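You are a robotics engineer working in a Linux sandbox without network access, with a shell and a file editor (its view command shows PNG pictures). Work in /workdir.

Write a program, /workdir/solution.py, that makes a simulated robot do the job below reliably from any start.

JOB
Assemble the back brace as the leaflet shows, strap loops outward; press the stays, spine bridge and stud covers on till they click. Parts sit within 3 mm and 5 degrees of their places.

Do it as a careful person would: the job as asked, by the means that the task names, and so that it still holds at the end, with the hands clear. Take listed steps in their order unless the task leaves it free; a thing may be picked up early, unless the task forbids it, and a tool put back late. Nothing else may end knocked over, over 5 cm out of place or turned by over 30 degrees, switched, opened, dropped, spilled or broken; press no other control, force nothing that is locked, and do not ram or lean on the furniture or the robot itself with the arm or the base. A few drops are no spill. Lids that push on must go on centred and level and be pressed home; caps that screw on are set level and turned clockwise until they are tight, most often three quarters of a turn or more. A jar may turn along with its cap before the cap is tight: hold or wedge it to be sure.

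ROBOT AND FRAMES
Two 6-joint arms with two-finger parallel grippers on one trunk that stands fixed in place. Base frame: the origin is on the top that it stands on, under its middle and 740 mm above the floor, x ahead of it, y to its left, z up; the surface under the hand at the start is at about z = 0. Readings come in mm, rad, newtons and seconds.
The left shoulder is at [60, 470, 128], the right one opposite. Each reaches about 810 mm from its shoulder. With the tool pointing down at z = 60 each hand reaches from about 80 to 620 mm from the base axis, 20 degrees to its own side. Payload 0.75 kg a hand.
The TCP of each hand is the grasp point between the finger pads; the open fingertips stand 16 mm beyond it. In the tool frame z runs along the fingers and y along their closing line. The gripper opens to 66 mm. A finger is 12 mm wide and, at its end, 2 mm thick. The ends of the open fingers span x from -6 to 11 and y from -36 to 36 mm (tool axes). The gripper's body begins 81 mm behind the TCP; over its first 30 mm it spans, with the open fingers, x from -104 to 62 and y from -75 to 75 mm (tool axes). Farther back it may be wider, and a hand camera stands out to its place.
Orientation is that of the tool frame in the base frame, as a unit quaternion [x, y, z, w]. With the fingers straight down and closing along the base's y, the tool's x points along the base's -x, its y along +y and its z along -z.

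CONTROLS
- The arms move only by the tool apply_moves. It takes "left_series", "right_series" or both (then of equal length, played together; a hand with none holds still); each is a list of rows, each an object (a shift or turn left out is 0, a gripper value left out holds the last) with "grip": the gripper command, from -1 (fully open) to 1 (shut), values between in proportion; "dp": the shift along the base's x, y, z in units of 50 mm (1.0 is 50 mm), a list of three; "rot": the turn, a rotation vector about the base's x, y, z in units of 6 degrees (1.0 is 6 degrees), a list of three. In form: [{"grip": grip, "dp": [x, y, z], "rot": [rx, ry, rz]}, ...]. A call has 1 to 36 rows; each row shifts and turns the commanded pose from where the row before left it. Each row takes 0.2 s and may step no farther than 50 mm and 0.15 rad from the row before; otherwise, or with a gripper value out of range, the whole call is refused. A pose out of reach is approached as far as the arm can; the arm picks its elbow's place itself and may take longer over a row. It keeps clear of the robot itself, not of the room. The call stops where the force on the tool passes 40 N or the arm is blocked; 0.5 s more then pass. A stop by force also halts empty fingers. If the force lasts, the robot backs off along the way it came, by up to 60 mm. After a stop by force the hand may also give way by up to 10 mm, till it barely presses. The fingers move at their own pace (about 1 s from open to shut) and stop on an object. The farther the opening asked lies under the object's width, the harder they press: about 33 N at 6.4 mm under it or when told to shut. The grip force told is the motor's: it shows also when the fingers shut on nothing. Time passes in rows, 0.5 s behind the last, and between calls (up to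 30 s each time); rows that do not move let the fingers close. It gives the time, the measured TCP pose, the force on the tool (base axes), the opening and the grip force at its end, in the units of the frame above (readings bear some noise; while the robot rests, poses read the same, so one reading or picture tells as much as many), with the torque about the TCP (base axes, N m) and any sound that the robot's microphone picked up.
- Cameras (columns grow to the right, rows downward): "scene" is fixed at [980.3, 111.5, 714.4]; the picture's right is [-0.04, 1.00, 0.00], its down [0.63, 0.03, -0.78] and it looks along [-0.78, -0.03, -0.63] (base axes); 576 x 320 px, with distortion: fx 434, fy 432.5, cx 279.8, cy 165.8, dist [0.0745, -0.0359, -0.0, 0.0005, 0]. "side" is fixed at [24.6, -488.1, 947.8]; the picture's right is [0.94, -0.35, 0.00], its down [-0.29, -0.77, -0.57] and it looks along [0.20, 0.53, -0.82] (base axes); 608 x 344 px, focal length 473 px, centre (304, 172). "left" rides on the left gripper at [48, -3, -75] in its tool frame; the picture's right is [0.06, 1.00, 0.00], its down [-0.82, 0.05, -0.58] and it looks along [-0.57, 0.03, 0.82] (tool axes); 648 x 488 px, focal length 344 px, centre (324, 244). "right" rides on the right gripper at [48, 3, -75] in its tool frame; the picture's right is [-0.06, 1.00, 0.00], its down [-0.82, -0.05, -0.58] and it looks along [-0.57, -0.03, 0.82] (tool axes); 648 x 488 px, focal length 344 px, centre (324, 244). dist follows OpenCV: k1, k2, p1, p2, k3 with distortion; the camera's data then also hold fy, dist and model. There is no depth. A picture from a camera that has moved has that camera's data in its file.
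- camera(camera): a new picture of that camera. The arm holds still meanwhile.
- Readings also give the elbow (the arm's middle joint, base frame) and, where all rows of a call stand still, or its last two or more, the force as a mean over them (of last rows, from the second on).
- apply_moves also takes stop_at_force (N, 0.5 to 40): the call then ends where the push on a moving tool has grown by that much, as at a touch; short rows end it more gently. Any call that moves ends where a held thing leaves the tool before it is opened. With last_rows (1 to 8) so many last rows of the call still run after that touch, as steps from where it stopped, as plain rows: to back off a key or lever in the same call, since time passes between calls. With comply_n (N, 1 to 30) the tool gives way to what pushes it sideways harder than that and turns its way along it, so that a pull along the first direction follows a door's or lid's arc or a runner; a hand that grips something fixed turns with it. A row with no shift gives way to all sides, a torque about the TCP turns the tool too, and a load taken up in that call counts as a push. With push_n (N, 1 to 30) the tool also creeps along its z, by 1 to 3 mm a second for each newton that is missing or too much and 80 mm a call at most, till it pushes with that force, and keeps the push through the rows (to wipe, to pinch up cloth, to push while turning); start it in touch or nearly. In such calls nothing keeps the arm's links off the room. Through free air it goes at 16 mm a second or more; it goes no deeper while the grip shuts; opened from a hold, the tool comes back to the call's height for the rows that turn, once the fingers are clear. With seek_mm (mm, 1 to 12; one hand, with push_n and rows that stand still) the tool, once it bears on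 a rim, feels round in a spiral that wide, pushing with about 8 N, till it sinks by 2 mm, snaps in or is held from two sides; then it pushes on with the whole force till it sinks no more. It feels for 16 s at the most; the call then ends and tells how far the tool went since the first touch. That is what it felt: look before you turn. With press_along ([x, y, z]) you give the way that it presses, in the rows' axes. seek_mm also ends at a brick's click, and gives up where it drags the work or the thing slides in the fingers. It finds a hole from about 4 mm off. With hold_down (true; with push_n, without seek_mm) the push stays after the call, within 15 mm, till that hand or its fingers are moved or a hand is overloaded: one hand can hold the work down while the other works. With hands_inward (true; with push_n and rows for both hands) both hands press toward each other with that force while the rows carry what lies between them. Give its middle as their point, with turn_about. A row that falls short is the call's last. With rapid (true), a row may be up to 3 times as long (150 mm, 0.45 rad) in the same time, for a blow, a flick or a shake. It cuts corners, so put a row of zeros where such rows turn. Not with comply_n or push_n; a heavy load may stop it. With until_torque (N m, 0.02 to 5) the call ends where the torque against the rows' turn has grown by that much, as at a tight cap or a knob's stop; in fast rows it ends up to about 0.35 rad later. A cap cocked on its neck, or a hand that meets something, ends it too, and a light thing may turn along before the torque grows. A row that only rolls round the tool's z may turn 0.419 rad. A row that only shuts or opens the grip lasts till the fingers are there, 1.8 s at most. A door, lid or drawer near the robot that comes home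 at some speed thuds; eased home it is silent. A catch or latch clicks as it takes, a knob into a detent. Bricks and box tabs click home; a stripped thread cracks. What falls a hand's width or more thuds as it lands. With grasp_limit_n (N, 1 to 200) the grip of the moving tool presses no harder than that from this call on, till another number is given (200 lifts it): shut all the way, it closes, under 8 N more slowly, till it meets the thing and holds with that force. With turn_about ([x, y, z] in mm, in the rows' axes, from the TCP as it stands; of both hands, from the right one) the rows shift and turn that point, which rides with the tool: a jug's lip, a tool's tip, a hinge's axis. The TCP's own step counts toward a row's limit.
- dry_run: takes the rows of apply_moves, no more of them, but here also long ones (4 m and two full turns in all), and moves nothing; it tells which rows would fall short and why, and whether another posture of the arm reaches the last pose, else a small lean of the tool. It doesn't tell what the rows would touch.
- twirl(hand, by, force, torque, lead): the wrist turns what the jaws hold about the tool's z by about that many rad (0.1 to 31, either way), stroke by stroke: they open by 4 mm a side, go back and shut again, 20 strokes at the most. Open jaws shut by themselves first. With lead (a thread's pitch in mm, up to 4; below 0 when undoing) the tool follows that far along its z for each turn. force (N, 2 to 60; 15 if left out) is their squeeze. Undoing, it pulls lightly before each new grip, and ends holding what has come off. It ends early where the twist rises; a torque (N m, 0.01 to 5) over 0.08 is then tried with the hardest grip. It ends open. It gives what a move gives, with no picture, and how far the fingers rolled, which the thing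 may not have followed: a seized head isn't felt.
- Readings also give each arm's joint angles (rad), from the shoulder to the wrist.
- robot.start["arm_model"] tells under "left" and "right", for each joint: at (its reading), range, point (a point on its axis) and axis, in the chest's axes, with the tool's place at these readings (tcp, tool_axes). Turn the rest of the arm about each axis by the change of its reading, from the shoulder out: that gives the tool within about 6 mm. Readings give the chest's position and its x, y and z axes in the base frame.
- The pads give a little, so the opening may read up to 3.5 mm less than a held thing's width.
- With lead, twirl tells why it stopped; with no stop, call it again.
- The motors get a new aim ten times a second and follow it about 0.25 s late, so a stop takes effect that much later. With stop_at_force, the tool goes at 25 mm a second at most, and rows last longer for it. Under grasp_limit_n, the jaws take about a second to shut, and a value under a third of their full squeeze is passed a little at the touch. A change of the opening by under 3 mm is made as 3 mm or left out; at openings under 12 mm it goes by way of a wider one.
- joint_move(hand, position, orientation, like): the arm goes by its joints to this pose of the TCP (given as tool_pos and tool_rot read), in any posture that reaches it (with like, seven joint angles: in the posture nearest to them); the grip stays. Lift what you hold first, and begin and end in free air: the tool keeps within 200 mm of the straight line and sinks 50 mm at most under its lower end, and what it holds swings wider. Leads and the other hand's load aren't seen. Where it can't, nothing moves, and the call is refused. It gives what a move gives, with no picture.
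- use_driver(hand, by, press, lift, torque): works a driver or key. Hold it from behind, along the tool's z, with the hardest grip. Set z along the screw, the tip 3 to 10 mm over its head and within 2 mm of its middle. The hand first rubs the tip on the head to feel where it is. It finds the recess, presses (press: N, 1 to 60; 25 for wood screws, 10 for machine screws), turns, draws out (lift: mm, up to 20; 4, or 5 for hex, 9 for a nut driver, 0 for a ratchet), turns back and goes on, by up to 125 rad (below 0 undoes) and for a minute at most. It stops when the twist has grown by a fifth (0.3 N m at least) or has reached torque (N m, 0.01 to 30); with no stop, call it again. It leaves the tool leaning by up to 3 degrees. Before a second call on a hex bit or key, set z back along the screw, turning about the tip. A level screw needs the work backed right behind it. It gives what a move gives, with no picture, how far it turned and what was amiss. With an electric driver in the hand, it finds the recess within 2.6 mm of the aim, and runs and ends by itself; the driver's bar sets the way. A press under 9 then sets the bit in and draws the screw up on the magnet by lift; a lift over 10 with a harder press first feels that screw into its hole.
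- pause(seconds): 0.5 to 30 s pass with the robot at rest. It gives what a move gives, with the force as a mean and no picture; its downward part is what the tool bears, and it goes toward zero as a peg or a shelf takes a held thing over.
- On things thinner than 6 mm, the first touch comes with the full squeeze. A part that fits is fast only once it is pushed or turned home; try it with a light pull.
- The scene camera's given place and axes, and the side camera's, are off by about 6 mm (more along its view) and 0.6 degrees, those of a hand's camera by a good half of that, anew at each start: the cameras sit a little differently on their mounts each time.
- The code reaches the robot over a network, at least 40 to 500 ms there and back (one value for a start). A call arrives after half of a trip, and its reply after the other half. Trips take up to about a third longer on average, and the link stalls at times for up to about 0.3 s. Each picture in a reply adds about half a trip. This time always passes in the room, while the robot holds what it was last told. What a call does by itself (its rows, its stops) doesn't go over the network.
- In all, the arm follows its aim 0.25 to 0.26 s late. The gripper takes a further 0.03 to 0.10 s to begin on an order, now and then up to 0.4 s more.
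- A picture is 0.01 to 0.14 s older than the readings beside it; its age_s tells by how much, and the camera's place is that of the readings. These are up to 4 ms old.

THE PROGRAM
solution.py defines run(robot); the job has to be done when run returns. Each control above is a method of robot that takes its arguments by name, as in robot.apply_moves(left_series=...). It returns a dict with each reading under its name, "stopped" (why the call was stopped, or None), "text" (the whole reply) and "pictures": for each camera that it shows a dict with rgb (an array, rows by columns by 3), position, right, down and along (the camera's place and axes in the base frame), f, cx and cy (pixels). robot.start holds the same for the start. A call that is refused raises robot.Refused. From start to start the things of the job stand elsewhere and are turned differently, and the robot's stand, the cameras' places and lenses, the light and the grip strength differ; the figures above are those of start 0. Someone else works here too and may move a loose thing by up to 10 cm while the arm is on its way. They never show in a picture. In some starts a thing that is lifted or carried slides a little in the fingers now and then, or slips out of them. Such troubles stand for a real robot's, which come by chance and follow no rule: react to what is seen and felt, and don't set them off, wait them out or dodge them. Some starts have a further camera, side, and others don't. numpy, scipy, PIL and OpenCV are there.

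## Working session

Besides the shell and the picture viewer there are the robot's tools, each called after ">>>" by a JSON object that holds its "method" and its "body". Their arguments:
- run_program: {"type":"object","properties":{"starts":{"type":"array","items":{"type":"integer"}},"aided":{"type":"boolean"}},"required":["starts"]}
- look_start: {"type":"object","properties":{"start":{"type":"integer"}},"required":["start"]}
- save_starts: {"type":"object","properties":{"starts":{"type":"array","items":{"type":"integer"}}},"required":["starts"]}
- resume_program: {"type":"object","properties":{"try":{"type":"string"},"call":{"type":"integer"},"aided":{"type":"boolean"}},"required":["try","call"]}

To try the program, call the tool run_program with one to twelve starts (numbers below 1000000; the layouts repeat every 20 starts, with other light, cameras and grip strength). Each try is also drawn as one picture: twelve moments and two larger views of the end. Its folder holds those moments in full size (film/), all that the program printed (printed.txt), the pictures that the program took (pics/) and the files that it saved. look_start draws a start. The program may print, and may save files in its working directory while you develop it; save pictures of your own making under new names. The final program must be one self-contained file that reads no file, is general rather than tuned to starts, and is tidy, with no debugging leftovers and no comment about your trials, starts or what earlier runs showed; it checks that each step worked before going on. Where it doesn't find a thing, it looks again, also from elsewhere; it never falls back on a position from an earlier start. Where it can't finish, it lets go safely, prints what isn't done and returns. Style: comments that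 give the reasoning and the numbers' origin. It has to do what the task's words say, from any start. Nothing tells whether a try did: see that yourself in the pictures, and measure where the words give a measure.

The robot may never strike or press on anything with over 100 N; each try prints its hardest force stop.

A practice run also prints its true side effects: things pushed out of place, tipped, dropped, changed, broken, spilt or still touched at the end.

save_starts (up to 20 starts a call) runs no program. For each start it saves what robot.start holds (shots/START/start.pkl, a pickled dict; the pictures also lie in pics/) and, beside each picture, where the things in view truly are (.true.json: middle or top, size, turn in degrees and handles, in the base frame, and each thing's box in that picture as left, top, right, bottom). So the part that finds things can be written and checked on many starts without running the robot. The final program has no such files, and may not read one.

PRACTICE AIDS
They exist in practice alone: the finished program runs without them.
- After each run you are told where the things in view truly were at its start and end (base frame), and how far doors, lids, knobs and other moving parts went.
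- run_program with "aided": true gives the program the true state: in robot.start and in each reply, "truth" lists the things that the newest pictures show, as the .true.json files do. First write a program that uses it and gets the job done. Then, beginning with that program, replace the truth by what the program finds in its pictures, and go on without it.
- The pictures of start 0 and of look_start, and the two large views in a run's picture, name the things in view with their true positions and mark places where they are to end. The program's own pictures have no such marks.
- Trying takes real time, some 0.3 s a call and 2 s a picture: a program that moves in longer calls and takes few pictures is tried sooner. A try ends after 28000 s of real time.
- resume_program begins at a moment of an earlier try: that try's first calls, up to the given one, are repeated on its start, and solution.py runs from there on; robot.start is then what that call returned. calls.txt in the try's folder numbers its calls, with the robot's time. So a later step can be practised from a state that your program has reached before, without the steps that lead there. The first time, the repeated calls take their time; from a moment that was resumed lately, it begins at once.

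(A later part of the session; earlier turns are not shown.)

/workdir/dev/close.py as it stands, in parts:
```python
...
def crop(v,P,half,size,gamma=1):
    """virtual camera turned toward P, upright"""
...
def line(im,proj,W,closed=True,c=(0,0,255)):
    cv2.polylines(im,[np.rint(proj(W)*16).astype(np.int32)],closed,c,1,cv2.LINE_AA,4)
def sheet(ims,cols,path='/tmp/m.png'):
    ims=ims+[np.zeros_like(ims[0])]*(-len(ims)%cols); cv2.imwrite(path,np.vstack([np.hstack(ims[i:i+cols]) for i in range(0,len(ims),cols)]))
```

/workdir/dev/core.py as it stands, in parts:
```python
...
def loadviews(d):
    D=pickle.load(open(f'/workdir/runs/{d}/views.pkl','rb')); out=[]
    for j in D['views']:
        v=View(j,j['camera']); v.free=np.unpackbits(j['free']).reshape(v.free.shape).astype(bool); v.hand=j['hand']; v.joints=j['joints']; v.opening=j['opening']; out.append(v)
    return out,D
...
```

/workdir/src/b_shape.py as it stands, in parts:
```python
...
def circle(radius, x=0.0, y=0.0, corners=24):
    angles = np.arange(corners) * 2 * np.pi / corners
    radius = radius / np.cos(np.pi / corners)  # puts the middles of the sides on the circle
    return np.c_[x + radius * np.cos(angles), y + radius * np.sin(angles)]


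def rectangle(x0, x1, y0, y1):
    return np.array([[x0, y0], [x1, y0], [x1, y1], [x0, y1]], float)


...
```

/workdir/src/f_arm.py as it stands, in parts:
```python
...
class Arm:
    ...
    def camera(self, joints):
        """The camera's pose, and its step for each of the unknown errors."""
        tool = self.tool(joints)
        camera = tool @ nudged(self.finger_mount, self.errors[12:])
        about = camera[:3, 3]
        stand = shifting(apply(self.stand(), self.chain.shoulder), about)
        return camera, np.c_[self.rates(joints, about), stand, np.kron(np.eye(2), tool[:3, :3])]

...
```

```bash
cd /workdir && cat dev/core.py dev/harness.py dev/rec.py dev/truth.py dev/tfind.py dev/tplan.py dev/close.py dev/ba3.py; ls runs
```

```text
import json
import glob,os
for _f in [os.path.basename(p)[:-3] for p in sorted(glob.glob('/workdir/src/*.py'))]: exec(compile(open(f'/workdir/src/{_f}.py').read(),f'/workdir/src/{_f}.py','exec'))
def loadview(path):
    j=json.load(open(path[:-4]+'.json')); j['rgb']=cv2.imread(path)[:,:,::-1].copy()
    U,_,V=np.linalg.svd(np.array([j['right'],j['down'],j['along']]).T)
    v=View(j,pose(j['position'],U@V)); v.path=path; return v
def draw(view,fits,s=2):
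    im=cv2.resize(view.rgb[:,:,::-1],None,fx=s,fy=s,interpolation=cv2.INTER_CUBIC)
    im[~cv2.resize(view.free.astype(np.uint8),None,fx=s,fy=s,interpolation=cv2.INTER_NEAREST).astype(bool),0]+=40
    for f in fits:
        if not f.count: continue
        k=0
        for v,e in f.sets:
            if v is view:
                for p,m in zip(e.pixel,f.miss[k:k+len(e)]):
                    cv2.circle(im,tuple(int(round(a)) for a in((p+0.5)*s-0.5)*16),16,(0,255,0) if abs(m)<0.6 else (255,255,0) if abs(m)<1.2 else (0,0,255),-1,cv2.LINE_AA,4)
            k+=len(e)
    return im
def nominal_mount(h):
    s=1 if h=='left' else -1
    return pose((47.9,-3*s,-74.5),rot(Z*-s*3.45*DEG)@rot(Y*-35*DEG)@np.array([[0,-1,0],[1,0,0],[0,0,1.]]))
def fit_mount(views,h,opening=66.):
    M=nominal_mount(h); vs=[]
    import copy
    for v in views: u=copy.copy(v); u.camera=np.eye(4); vs.append(u)
    # tool pose in the camera frame
    T=inv(M); A=np.eye(6); t=T[:3,3]; A[:3,3:]=-np.array([[0,-t[2],t[1]],[t[2],0,-t[0]],[-t[1],t[0],0]])
    f=Fit(vs,[(finger_shape(opening),np.eye(4))],T,A@spread(2.2,2.2,4.5,.35,.35,.35)@A.T)
    return inv(f.pose),f
import pickle
def loadviews(d):
    D=pickle.load(open(f'/workdir/runs/{d}/views.pkl','rb')); out=[]
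    for j in D['views']:
        v=View(j,j['camera']); v.free=np.unpackbits(j['free']).reshape(v.free.shape).astype(bool); v.hand=j['hand']; v.joints=j['joints']; v.opening=j['opening']; out.append(v)
    return out,D
def topdown(views,z,x0=-380,x1=200,y0=-620,y1=620,s=1.0):
    """rows: x from far to near; columns: y from left to right (robot's view)"""
    xs=np.arange(x1,x0,-s); ys=np.arange(y1,y0,-s)
    P=np.stack([*np.meshgrid(xs,ys,indexing='ij'),np.full((len(xs),len(ys)),float(z))],-1)
    best=np.zeros(P.shape[:2]); im=np.zeros(P.shape,np.uint8)
    for v in views:
        px=v.project(P); d=P-v.camera[:3,3]; r=np.linalg.norm(d,axis=-1)
        w=v.shows(px)*(d@v.camera[:3,2]>20)*(-d[...,2]/r)**3
        c=cv2.remap(v.rgb,px.astype(np.float32),None,cv2.INTER_LINEAR)
        m=w>best; im[m]=c[m]; best[m]=w[m]
    return im[:,:,::-1].copy()
def grid(im,x0,x1,y0,y1,s,step=20):
    for x in range(int(np.ceil(x0/step)*step),int(x1),step):
        r=int(round((x1-x)/s)); im[r,::4]=(255,0,0); cv2.putText(im,str(x),(1,r-2),0,.35,(200,0,0))
    for y in range(int(np.ceil(y0/step)*step)+step,int(y1),step):
        c=int(round((y1-y)/s)); im[::4,c]=(255,0,0); cv2.putText(im,str(y),(c+1,10),0,.35,(200,0,0))
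    return im
from exp import *
import exp,os
def dv(self,view,fit,camera):
    KEPT.append(keep(view)); KEPT[-1]['call']=self.robot.n; KEPT[-1]['panel']=(fit.count,fit.support,gap(camera,view.camera)); KEPT[-1]['bodies']=[(p.kind.name,p.pose) for p in self.parts()]
    if fit.count>50 and (fit.support<0.8 or np.abs(gap(camera,view.camera)[:3]).max()>0.5) and len(view.arm.sightings)>8: print('   panel',fit.count,round(fit.support,2),gap(camera,view.camera)[:3])
def dfit(self,what,part,fit,view):
    d=inv(part.pose)@fit.pose
    print('  ',what,f'#{len(KEPT)-1}',fit.count,round(fit.support,2),round(fit.weakest,2),pose6(d),'z %.1f'%fit.pose[2,3])
    KEPT[-1].setdefault('fits',[]).append((what,part.kind.name,fit.pose,part.pose))
    cv2.imwrite(f'fit_{len(KEPT)-1:03d}_{what}.jpg',draw(view,[fit],1.5))
Job.debug_view=dv; Job.debug_fit=dfit
Job.debug_mark=lambda self,**k: KEPT[-1].update(k)
def dsay(self,a,t,miss=None): print('  ',t,'z %.1f'%tip(a)[2],'F',a.force.round(0),'w',a.opening,'' if miss is None else miss,a.reply['stopped'] or '',a.reply.get('heard') or '')
Job.debug_say=dsay
def dlook(self,a): v=a.look(); KEPT.append(keep(v)); KEPT[-1]['call']=self.robot.n
Job.debug_look=dlook
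import core
NAMES={k:v for k,v in vars(core).items() if isinstance(v,(Kind,Shape))}
Rec.shapes={id(v):(v,k) for k,v in NAMES.items()}
def save(job):
    for j in KEPT:
        if not isinstance(j['rgb'],str): pass
    pickle.dump(dict(views=KEPT,stands=[a.stand() for a in job.arms]),open('views.pkl','wb'))
def ck(job,name):
    checkpoint(job.robot,name,job)
def load_ck(robot,run,name):
    import glob
    return restore(robot,glob.glob(f'/workdir/runs/{run}/ck_*_{name}.pkl')[0],NAMES)
import pickle, numpy as np
from scipy.spatial.transform import Rotation as Rot
class Rec:
    """records every call (without pixels) to log.pkl"""
    def __init__(s,robot):
        s._r=robot; s.start=robot.start; s.Refused=robot.Refused; s._f=open('log.pkl','wb'); s.n=0
        s._put('start',{},robot.start)
    def _put(s,name,kw,r):
        r=dict(r); r['pictures']={c:{k:v for k,v in p.items() if k!='rgb'} for c,p in r.get('pictures',{}).items()}
        pickle.dump((name,kw,r),s._f); s._f.flush()
    def __getattr__(s,name):
        f=getattr(s._r,name)
        def call(**kw):
            s.n+=1
            r=f(**kw); s._put(name,kw,r); return r
        return call
def load(d):
    out=[]; f=open(d+'/log.pkl','rb')
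    while True:
        try: out.append(pickle.load(f))
        except (EOFError,pickle.UnpicklingError): return out
DOWN=np.array([[-1.,0,0],[0,1,0],[0,0,-1]])
def ori(yaw=0,pitch=0,roll=0):
    return Rot.from_euler('ZYX',[yaw,-pitch,roll],degrees=True).as_matrix()@DOWN
class Simple:
    def __init__(s,robot):
        s.robot=Rec(robot); s.r=robot.start
        s.cmd={h:s.pose(h) for h in('left','right')}; s.yaw={'left':[0,0,0],'right':[0,0,0]}
    def pose(s,h): return np.array(s.r[h+'_tool_pos']),Rot.from_quat(s.r[h+'_tool_rot']).as_matrix()
    def go(s,h,p,ypr=None,grip=None,step=30,**kw):
        p0,R0=s.cmd[h]; y0=np.array(s.yaw[h],float); y1=y0 if ypr is None else np.array(ypr,float)
        d=np.array(p)-p0
        n=int(max(1,np.ceil(np.linalg.norm(d)/step),np.ceil(np.linalg.norm(y1-y0)/7)))
        rows=[]
        for i in range(n):
            R=ori(*(y0+(y1-y0)*(i+1)/n)); w=Rot.from_matrix(R@R0.T).as_rotvec(); R0=R
            rows.append({'dp':list(d/n/50),'rot':list(w/np.radians(6))})
            if grip is not None: rows[-1]['grip']=grip
        s.r=s.robot.apply_moves(**{h+'_series':rows},**kw); s.cmd[h]=(np.array(p,float),R0); s.yaw[h]=y1
        if s.r['stopped']: print('STOP',s.r['stopped'])
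        return s.r
    def grip(s,h,g):
        s.r=s.robot.apply_moves(**{h+'_series':[{'grip':g}]}); return s.r
    def pic(s,h): return s.robot.camera(camera=h)['pictures'][h]
class _P(pickle.Pickler):
    def persistent_id(s,o):
        if isinstance(o,Rec): return 'robot'
        if o is Rec.shapes.get(id(o),(None,))[0] and o is not None: return Rec.shapes[id(o)][1]
Rec.shapes={}
def checkpoint(robot,name,state):
    with open(f'ck_{robot.n:04d}_{name}.pkl','wb') as f: _P(f).dump(state)
def restore(robot,path,names={}):
    class U(pickle.Unpickler):
        def persistent_load(s,p): return robot if p=='robot' else names[p]
    robot.n=int(path.split('ck_')[1][:4])
    return U(open(path,'rb')).load()
import json,glob
import numpy as np
def truth(n):
    T={}
    for f in glob.glob(f'/workdir/shots/{n%20}/pics/*.true.json'):
        for t in json.load(open(f))['things']: T[(t['name'],tuple(t['centre']))]=t
    py=max(k[1][1] for k in T if k[0]=='pulley carrier')-167
    for t in T.values(): t['w']=np.array(t['centre'])-[380,py,0]
    return py,list(T.values())
if __name__=='__main__':
  for n in range(20):
    py,T=truth(n)
    print(n,py,[(t['name'][-5:],*t['w'].astype(int).tolist(),int(t['yaw']),t['tilt']) for t in T if t['tilt'] or t['name'] in('pulley cover','pulley carrier') and t['w'][1]<0 and not (t['w'][0]==25 and t['w'][2]==24)])
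import sys,time; sys.path.insert(0,'/workdir/dev')
from exp import *
import truth,io,contextlib
for d in sys.argv[1:]:
    vs,D=loadviews(d); vs=[v for v,j in zip(vs,D['views']) if j.get('survey')] or vs[8:12]+vs[20:24]; t=time.time()
    basket=find_basket(vs); print(d,'basket',None if basket is None else basket[:,1].max())
    tall=tall_things(D['stands'][0],[(60,470,0),(60,-470,0)],basket)
    ground=stamped(np.zeros(MAP_CELLS,np.float32),[(JIG,np.eye(4)),(PANEL,np.eye(4))])
    buf=io.StringIO()
    with contextlib.redirect_stdout(buf if len(sys.argv)>2 else sys.stdout): parts=find_parts(vs,[k for k,_ in STEPS],ground,tall>60,[(PANEL,np.eye(4))])
    print(len(parts),'parts',len(buf.getvalue().splitlines()),'tries',round(time.time()-t,1),'s')
    py,T=truth.truth(int(d.split('start')[1])); err=[]
    for t in T:
        c=[apply(p.pose,[0,8 if p.kind is CARRIER else 0,7 if p.kind is CARRIER else p.kind.size[2]/2]) for p in parts]; i=np.argmin([np.linalg.norm(x-t['w']) for x in c]); e=c[i]-t['w']; err.append(e)
        if np.abs(e).max()>1.5 or parts[i].kind.name[-4:]!=t['name'][-4:] or abs(tilt_of(parts[i].pose)/DEG-t['tilt'])>3: print('  BAD',t['name'],t['w'],t['tilt'],parts[i].kind.name,e,round(tilt_of(parts[i].pose)/DEG))
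    print('  mean',np.mean(err,0),'sd',np.std(err,0))
import sys,time; sys.path.insert(0,'/workdir/dev')
from exp import *
import truth
class Fake:
    def __init__(s,st): s.start=st
    def joint_move(s,**k): return s.start
    def camera(s,camera): return s.start
KN={'long stay':LONG_STAY,'short stay':SHORT_STAY,'pulley carrier':CARRIER,'lace pulley':PULLEY,'pulley cover':COVER,'stud cover':CAP}
ground=stamped(np.zeros(MAP_CELLS,np.float32),[(JIG,np.eye(4)),(PANEL,np.eye(4))])
for n in map(int,sys.argv[1:]):
    st=pickle.load(open(f'/workdir/shots/{n}/start.pkl','rb')); py,T=truth.truth(n)
    arms=[Arm(Fake(st),h) for h in('left','right')]
    for a in arms: a.base=inv(level(380,py,0))
    parts=[Part(BRIDGE,level(-155,0,17,np.pi/2))]
    for t in T:
        k=KN[t['name']]; yaw=(t['yaw']-90)*DEG; w=t['w']-(rot(Z*yaw)@[0,8,0] if k is CARRIER else 0)
        P=resting(k,w[0],w[1],yaw,ground)
        if t['tilt']>20: P=pose(w-rot(-Y*t['tilt']*DEG)@[0,0,4],rot(-Y*t['tilt']*DEG))
        elif abs(tilt_of(P)/DEG-t['tilt'])>1.5: print('tilt?',t['name'],tilt_of(P)/DEG,t['tilt'])
        parts.append(Part(k,P))
    tall=np.maximum(ground,tall_things(arms[0].base,[(60,470,0),(60,-470,0)],rectangle(-175,170,-700,-405)))
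    loose=list(parts); out=[]; t0=time.time()
    for k,place in STEPS:
        c=sorted([p for p in loose if p.kind is k],key=lambda p:-p.pose[1,3])
        if not c: continue
        part=c[0]; loose.remove(part); s=k.name.split()[-1][:3]+':'
        for leg in range(3):
            room=Room(stamped(tall,[p.body for p in parts if p is not part]))
            tr,final=plan(arms,part,place,room)
            if tr is None: s+='NONE%s'%part.pose[:2,3].round(); part.pose=place; break
            s+=tr.arm.hand[0]+'(%d,%g,%d)%.0f'%(tr.grip.label[0],tr.grip.label[1],tr.grip.label[3],tr.cost); part.pose=tr.end
            if final: break
            s+='>%d,%d>'%tuple(tr.end[:2,3])
        out.append(s)
    print(n,py,round(time.time()-t0),' '.join(out))
import sys; sys.path.insert(0,'/workdir/dev')
from exp import *
def crop(v,P,half,size,gamma=1):
    """virtual camera turned toward P, upright"""
    e=v.camera[:3,3]; z=unit(P-e); x=unit(np.cross(z,Z)); y=np.cross(z,x); u=np.linspace(-half,half,size)
    Q=P+u[None,:,None]*x+u[:,None,None]*y
    im=cv2.remap(v.rgb[:,:,::-1].copy(),v.project(Q).astype(np.float32),None,cv2.INTER_CUBIC)
    im=(255*(im/255)**gamma).astype(np.uint8)
    def proj(W):
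        d=np.asarray(W,float)-e; t=np.linalg.norm(P-e)/(d@z); return (np.stack([d@x*t,d@y*t],-1)+half)/(2*half)*(size-1)
    return im,proj
def line(im,proj,W,closed=True,c=(0,0,255)):
    cv2.polylines(im,[np.rint(proj(W)*16).astype(np.int32)],closed,c,1,cv2.LINE_AA,4)
def sheet(ims,cols,path='/tmp/m.png'):
    ims=ims+[np.zeros_like(ims[0])]*(-len(ims)%cols); cv2.imwrite(path,np.vstack([np.hstack(ims[i:i+cols]) for i in range(0,len(ims),cols)]))
"""shape parameters from calibrated close views"""
import sys; sys.path.insert(0,'/workdir/dev')
from close import *
def solve(build,p,free,obs,poses,zs=0.15,verbose=True):
    """obs: list of (view, pose index, others); poses: list of 4x4"""
    p=dict(p); poses=[T.copy() for T in poses]; P0=[T.copy() for T in poses]; cams=[v.camera.copy() for v,_,_ in obs]; dc=np.zeros((len(obs),6))
    nf=len(free); N=nf+6*len(poses)+6*len(obs)
    for width in (2,1.5,1,.7,.6,.6):
        S=build(p); dS=[]
        for k in free:
            for e in(.01,-.01):
                S2=build(dict(p,**{k:p[k]+e}))
                if len(S2.point)==len(S.point): dS.append((S2.point-S.point)/e); break
            else: dS.append(np.zeros_like(S.point))
        A=np.zeros((N,N)); b=np.zeros(N); allm=[]; rec=[]
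        for i,(v,ip,others) in enumerate(obs):
            T=poses[ip]; cam=nudged(cams[i],dc[i]); e=Edges(v,[(S,T)],others,camera=cam)
            if not len(e): continue
            e.search(v,7); m,w=e.match(np.zeros(len(e)),width); R=e.rates(v,T[:3,3],cam); J=np.zeros((len(e),N))
            for k in range(nf): J[:,k]=(R[:,:3]*(dS[k][e.index]@T[:3,:3].T)).sum(1)
            J[:,nf+6*ip:nf+6*ip+6]=R; o=nf+6*len(poses)+6*i; J[:,o:o+6]=-e.rates(v,cam[:3,3],cam)
            A+=(J.T*w)@J/.5; b+=(J.T*w)@m/.5; allm.append(m); rec.append((v,e,m))
        pr=np.r_[np.full(nf,1/4.),np.tile(1/np.diag(spread(5,5,zs,.1,.1,5)),len(poses)),np.tile(1/np.diag(spread(.15,.15,.15,.05,.05,.05)),len(obs))]
        cur=np.r_[np.zeros(nf),np.concatenate([gap(T,U) for T,U in zip(poses,P0)]),dc.ravel()]
        C=np.linalg.inv(A+np.diag(pr)); x=C@(b-pr*cur)
        for k,n in enumerate(free): p[n]+=x[k]
        poses=[nudged(T,x[nf+6*i:nf+6*i+6]) for i,T in enumerate(poses)]; dc+=x[nf+6*len(poses):].reshape(-1,6)
    m=np.concatenate(allm)
    print(' '.join(f'{n}={p[n]:.2f}({np.sqrt(C[k,k]):.2f})' for k,n in enumerate(free)),'| n',len(m),'sup %.2f'%(np.abs(m)<1.2).mean(),'rms %.2f'%m[np.abs(m)<1.2].std())
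    for T in poses[:4]: print('   ',pose6(T))
    return p,poses,rec
def show(rec,P,half,size,g=.8):
    ims=[]
    for v,e,m in rec:
        im,pr=crop(v,P,half,size,g)
        for q,mm in zip(pr(e.point),m): cv2.circle(im,tuple(np.rint(q*16).astype(int).tolist()),20,(0,255,0) if abs(mm)<.6 else (255,255,0) if abs(mm)<1.2 else (0,0,255),-1,cv2.LINE_AA,4)
        ims.append(im)
    return ims
def observations(run,kind,targets,z=None,maxd=230):
    vs,D=loadviews(run); KN={k.name:k for k,_ in STEPS}; poses=[]; obs=[]
    for v,j in zip(vs,D['views']):
        if j.get('target') not in targets: continue
        B=j['bodies']
        for i,(n,T) in enumerate(B):
            if n==kind.name and np.linalg.norm(T[:3,3]-v.camera[:3,3])<maxd and tilt_of(T)<.03:
                k=[a for a,U in enumerate(poses) if np.linalg.norm(U[:2,3]-T[:2,3])<3]
                if not k: poses.append(level(*T[:2,3],min((0,9,17),key=lambda z:abs(z-T[2,3])),yaw_of(T))); k=[len(poses)-1]
                obs.append((v,k[0],[(PANEL,np.eye(4))]+[(KN[n2].shape,U) for a,(n2,U) in enumerate(B) if a!=i and np.linalg.norm(U[:3,3]-T[:3,3])<120]))
    return obs,poses
002_start1
003_start0
004_start0
004_start6
005_start0
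006_start0
007_start0
008_start0
009_start0
010_start0
011_start0
012_start3
013_start0
014_start0
015_start0
015_start12
015_start13
015_start6
016_start0
017_start0
018_start0
019_start0
```

View /workdir/start0/pics/000_scene.png

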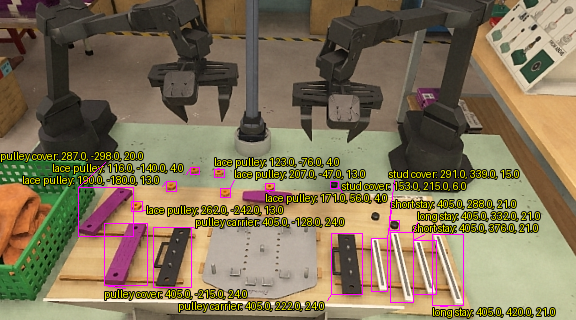

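```bash
cd /workdir && cat dev/exp.py && cat > /tmp/t2.py <<'E'
import sys; sys.path.insert(0,'/workdir/dev')
from close import *
vs,D=loadviews('019_start0'); ims=[]
for tg,P,half in(('post',(0,0,22),16),('stud',None,18),('pocket',None,22)):
    V=[(v,j) for v,j in zip(vs,D['views']) if j.get('target')==tg]
    print(tg,len(V),[v.camera[:3,3].round() for v,j in V], list(V[0][1].keys()))
E
python /tmp/t2.py; cat solution.py
```

```text
from core import *
from rec import Rec,checkpoint,restore
import models
np.set_printoptions(precision=2,suppress=True,linewidth=200)
KEPT=[]
def keep(v): return dict(rgb=v.rgb,hand=v.arm.hand,joints=v.joints,opening=v.opening,f=v.f,cx=v.centre[0]+.5,cy=v.centre[1]+.5,camera=v.arm.camera(v.joints)[0],free=np.packbits(v.free),tool=v.arm.tool(v.joints))
def look(a,**extra):
    v=a.look(); KEPT.append(dict(keep(v),**extra)); pickle.dump(dict(views=KEPT),open('views.pkl','wb')); return v
def go(a,T,**k):
    q=a.solve(T)
    if q is None: print('unreachable',a.hand,T[:3,3],a.stretch(T)); q=a.solve(T,a.joints)
    return a.follow([q],**k)
def park(a): go(a,a.base@pose((230,a.side*400,260),leaning(-a.side*20*DEG)))
def grip_pose(x,height,yaw,pitch):
    R=leaning(yaw,pitch); return pose(np.array([x,0,height+4.9*abs(np.sin(pitch))])-R@TIP,R)
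def tip(a): return apply(a.tool(),TIP)
def say(a,t): print(t,tip(a),'F',a.force.round(1),'w',a.opening,a.reply[a.hand+'_grip_force'],a.reply['stopped'] or '',[ (k,v) for k,v in a.reply.items() if 'sound' in k or 'hear' in k])
def jaws(a,w,**k): 
    a.asked_opening=w; a.note(a.robot.apply_moves(**{a.hand+'_series':[{'grip':1-2*w/66}]},**k))
def pose6(T): return np.r_[T[:3,3],rotvec(T[:3,:3])/DEG]
post 5 [array([-84.,   1.,  98.]), array([-78., 137., 122.]), array([  1.,  61., 115.]), array([ 59.,  35., 112.]), array([ 43.,   1., 127.])] ['rgb', 'hand', 'joints', 'opening', 'f', 'cx', 'cy', 'camera', 'free', 'tool', 'call', 'panel', 'bodies', 'target', 'point']
stud 7 [array([-69.,  90., 140.]), array([-143.,   91.,  103.]), array([-137.,  224.,  129.]), array([-61., 151., 122.]), array([  0., 125., 116.]), array([-97.,  22., 110.]), array([-18.,  91., 130.])] ['rgb', 'hand', 'joints', 'opening', 'f', 'cx', 'cy', 'camera', 'free', 'tool', 'call', 'panel', 'bodies', 'target', 'point']
pocket 6 [array([-79.,  31., 127.]), array([-153.,   32.,   91.]), array([-70.,  93., 113.]), array([-11.,  67., 106.]), array([-108.,  -34.,  101.]), array([-28.,  32., 123.])] ['rgb', 'hand', 'joints', 'opening', 'f', 'cx', 'cy', 'camera', 'free', 'tool', 'call', 'panel', 'bodies', 'target', 'point']
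import sys; sys.path.insert(0,'/workdir/dev')
from harness import *
def run(robot):
    job=load_ck(Rec(robot),'018_start0','s0'); L,R=job.arms; room=job.room()
    def near(k,y): return min((p for p in job.loose if p.kind is k),key=lambda p:np.linalg.norm(p.pose[:2,3]-y))
    def at(p,q): return apply(p.pose,q)
    T=[('post',L,[0,0,20]),('pocket',L,[-70,32,14]),('stud',L,[-60,90,25]),('short',L,at(near(SHORT_STAY,(25,233)),[-50,0,4])),('short',L,at(near(SHORT_STAY,(25,233)),[50,20,4])),
       ('bridge',L,at(near(BRIDGE,0),[0,0,4])),('carrier',L,at(near(CARRIER,(25,175)),[20,0,4])),('cap',L,at(near(CAP,(-120,250)),[0,0,6])),
       ('pulley',R,at(near(PULLEY,(-120,-300)),[0,0,4])),('cover',R,at(near(COVER,(25,-270)),[-20,0,7]))]
    for name,a,P in T:
        job.use(a); P=np.array(P,float)
        for yaw,pitch in ((0,-12),(0,30),(-60,40),(-90,15),(-150,20),(60,25),(180,5)):
            Rm=leaning(a.side*yaw*DEG,pitch*DEG)
            for d in range(115,220,5):
                eye=P-Rm@unit([-0.3,0,1])*d; Tl=pose(eye-Rm@a.finger_mount[:3,3],Rm)
                if room.margin(apply(Tl,hand_at(66)),above=10)==5 and a.solve(Tl) is not None: break
            else: continue
            job.travel(a,Tl,room,opening=66); a.slide(Tl,rest=3)
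            job.look(a); job.debug_mark(target=name,point=P)
    save(job)
```

```bash
cd /workdir && cat > /tmp/t2.py <<'E'
import sys; sys.path.insert(0,'/workdir/dev')
from close import *
vs,D=loadviews('019_start0'); ims=[]
for tg,P,half,idx in(('post',(0,0,22),16,(0,2,3,1)),('stud',(-60,90,25),18,(1,3,4,5)),('pocket',(-78,24,14),24,(1,2,3,4))):
    V=[v for v,j in zip(vs,D['views']) if j.get('target')==tg]
    for i in idx:
        im,pr=crop(V[i],np.array(P,float),half,380)
        if tg=='post':
            for z,h in((12.5,4),(12.5+14,4),(12.5+18,2)): line(im,pr,np.c_[rectangle(-h,h,-h,h),np.full(4,z)])
        if tg=='stud':
            for z,h in((12.5,4),(12.5+24,4),(12.5+26,3)): line(im,pr,np.c_[circle(h,-60,90),np.full(24,z)])
        if tg=='pocket':
            for z,c in((12.5,(0,0,255)),(18.5,(255,0,0))): line(im,pr,np.c_[rectangle(-84,-60,9,23),np.full(4,z)],c=c)
        ims.append(im)
sheet(ims,4)
E
python /tmp/t2.py
```

```text
(no output)
```

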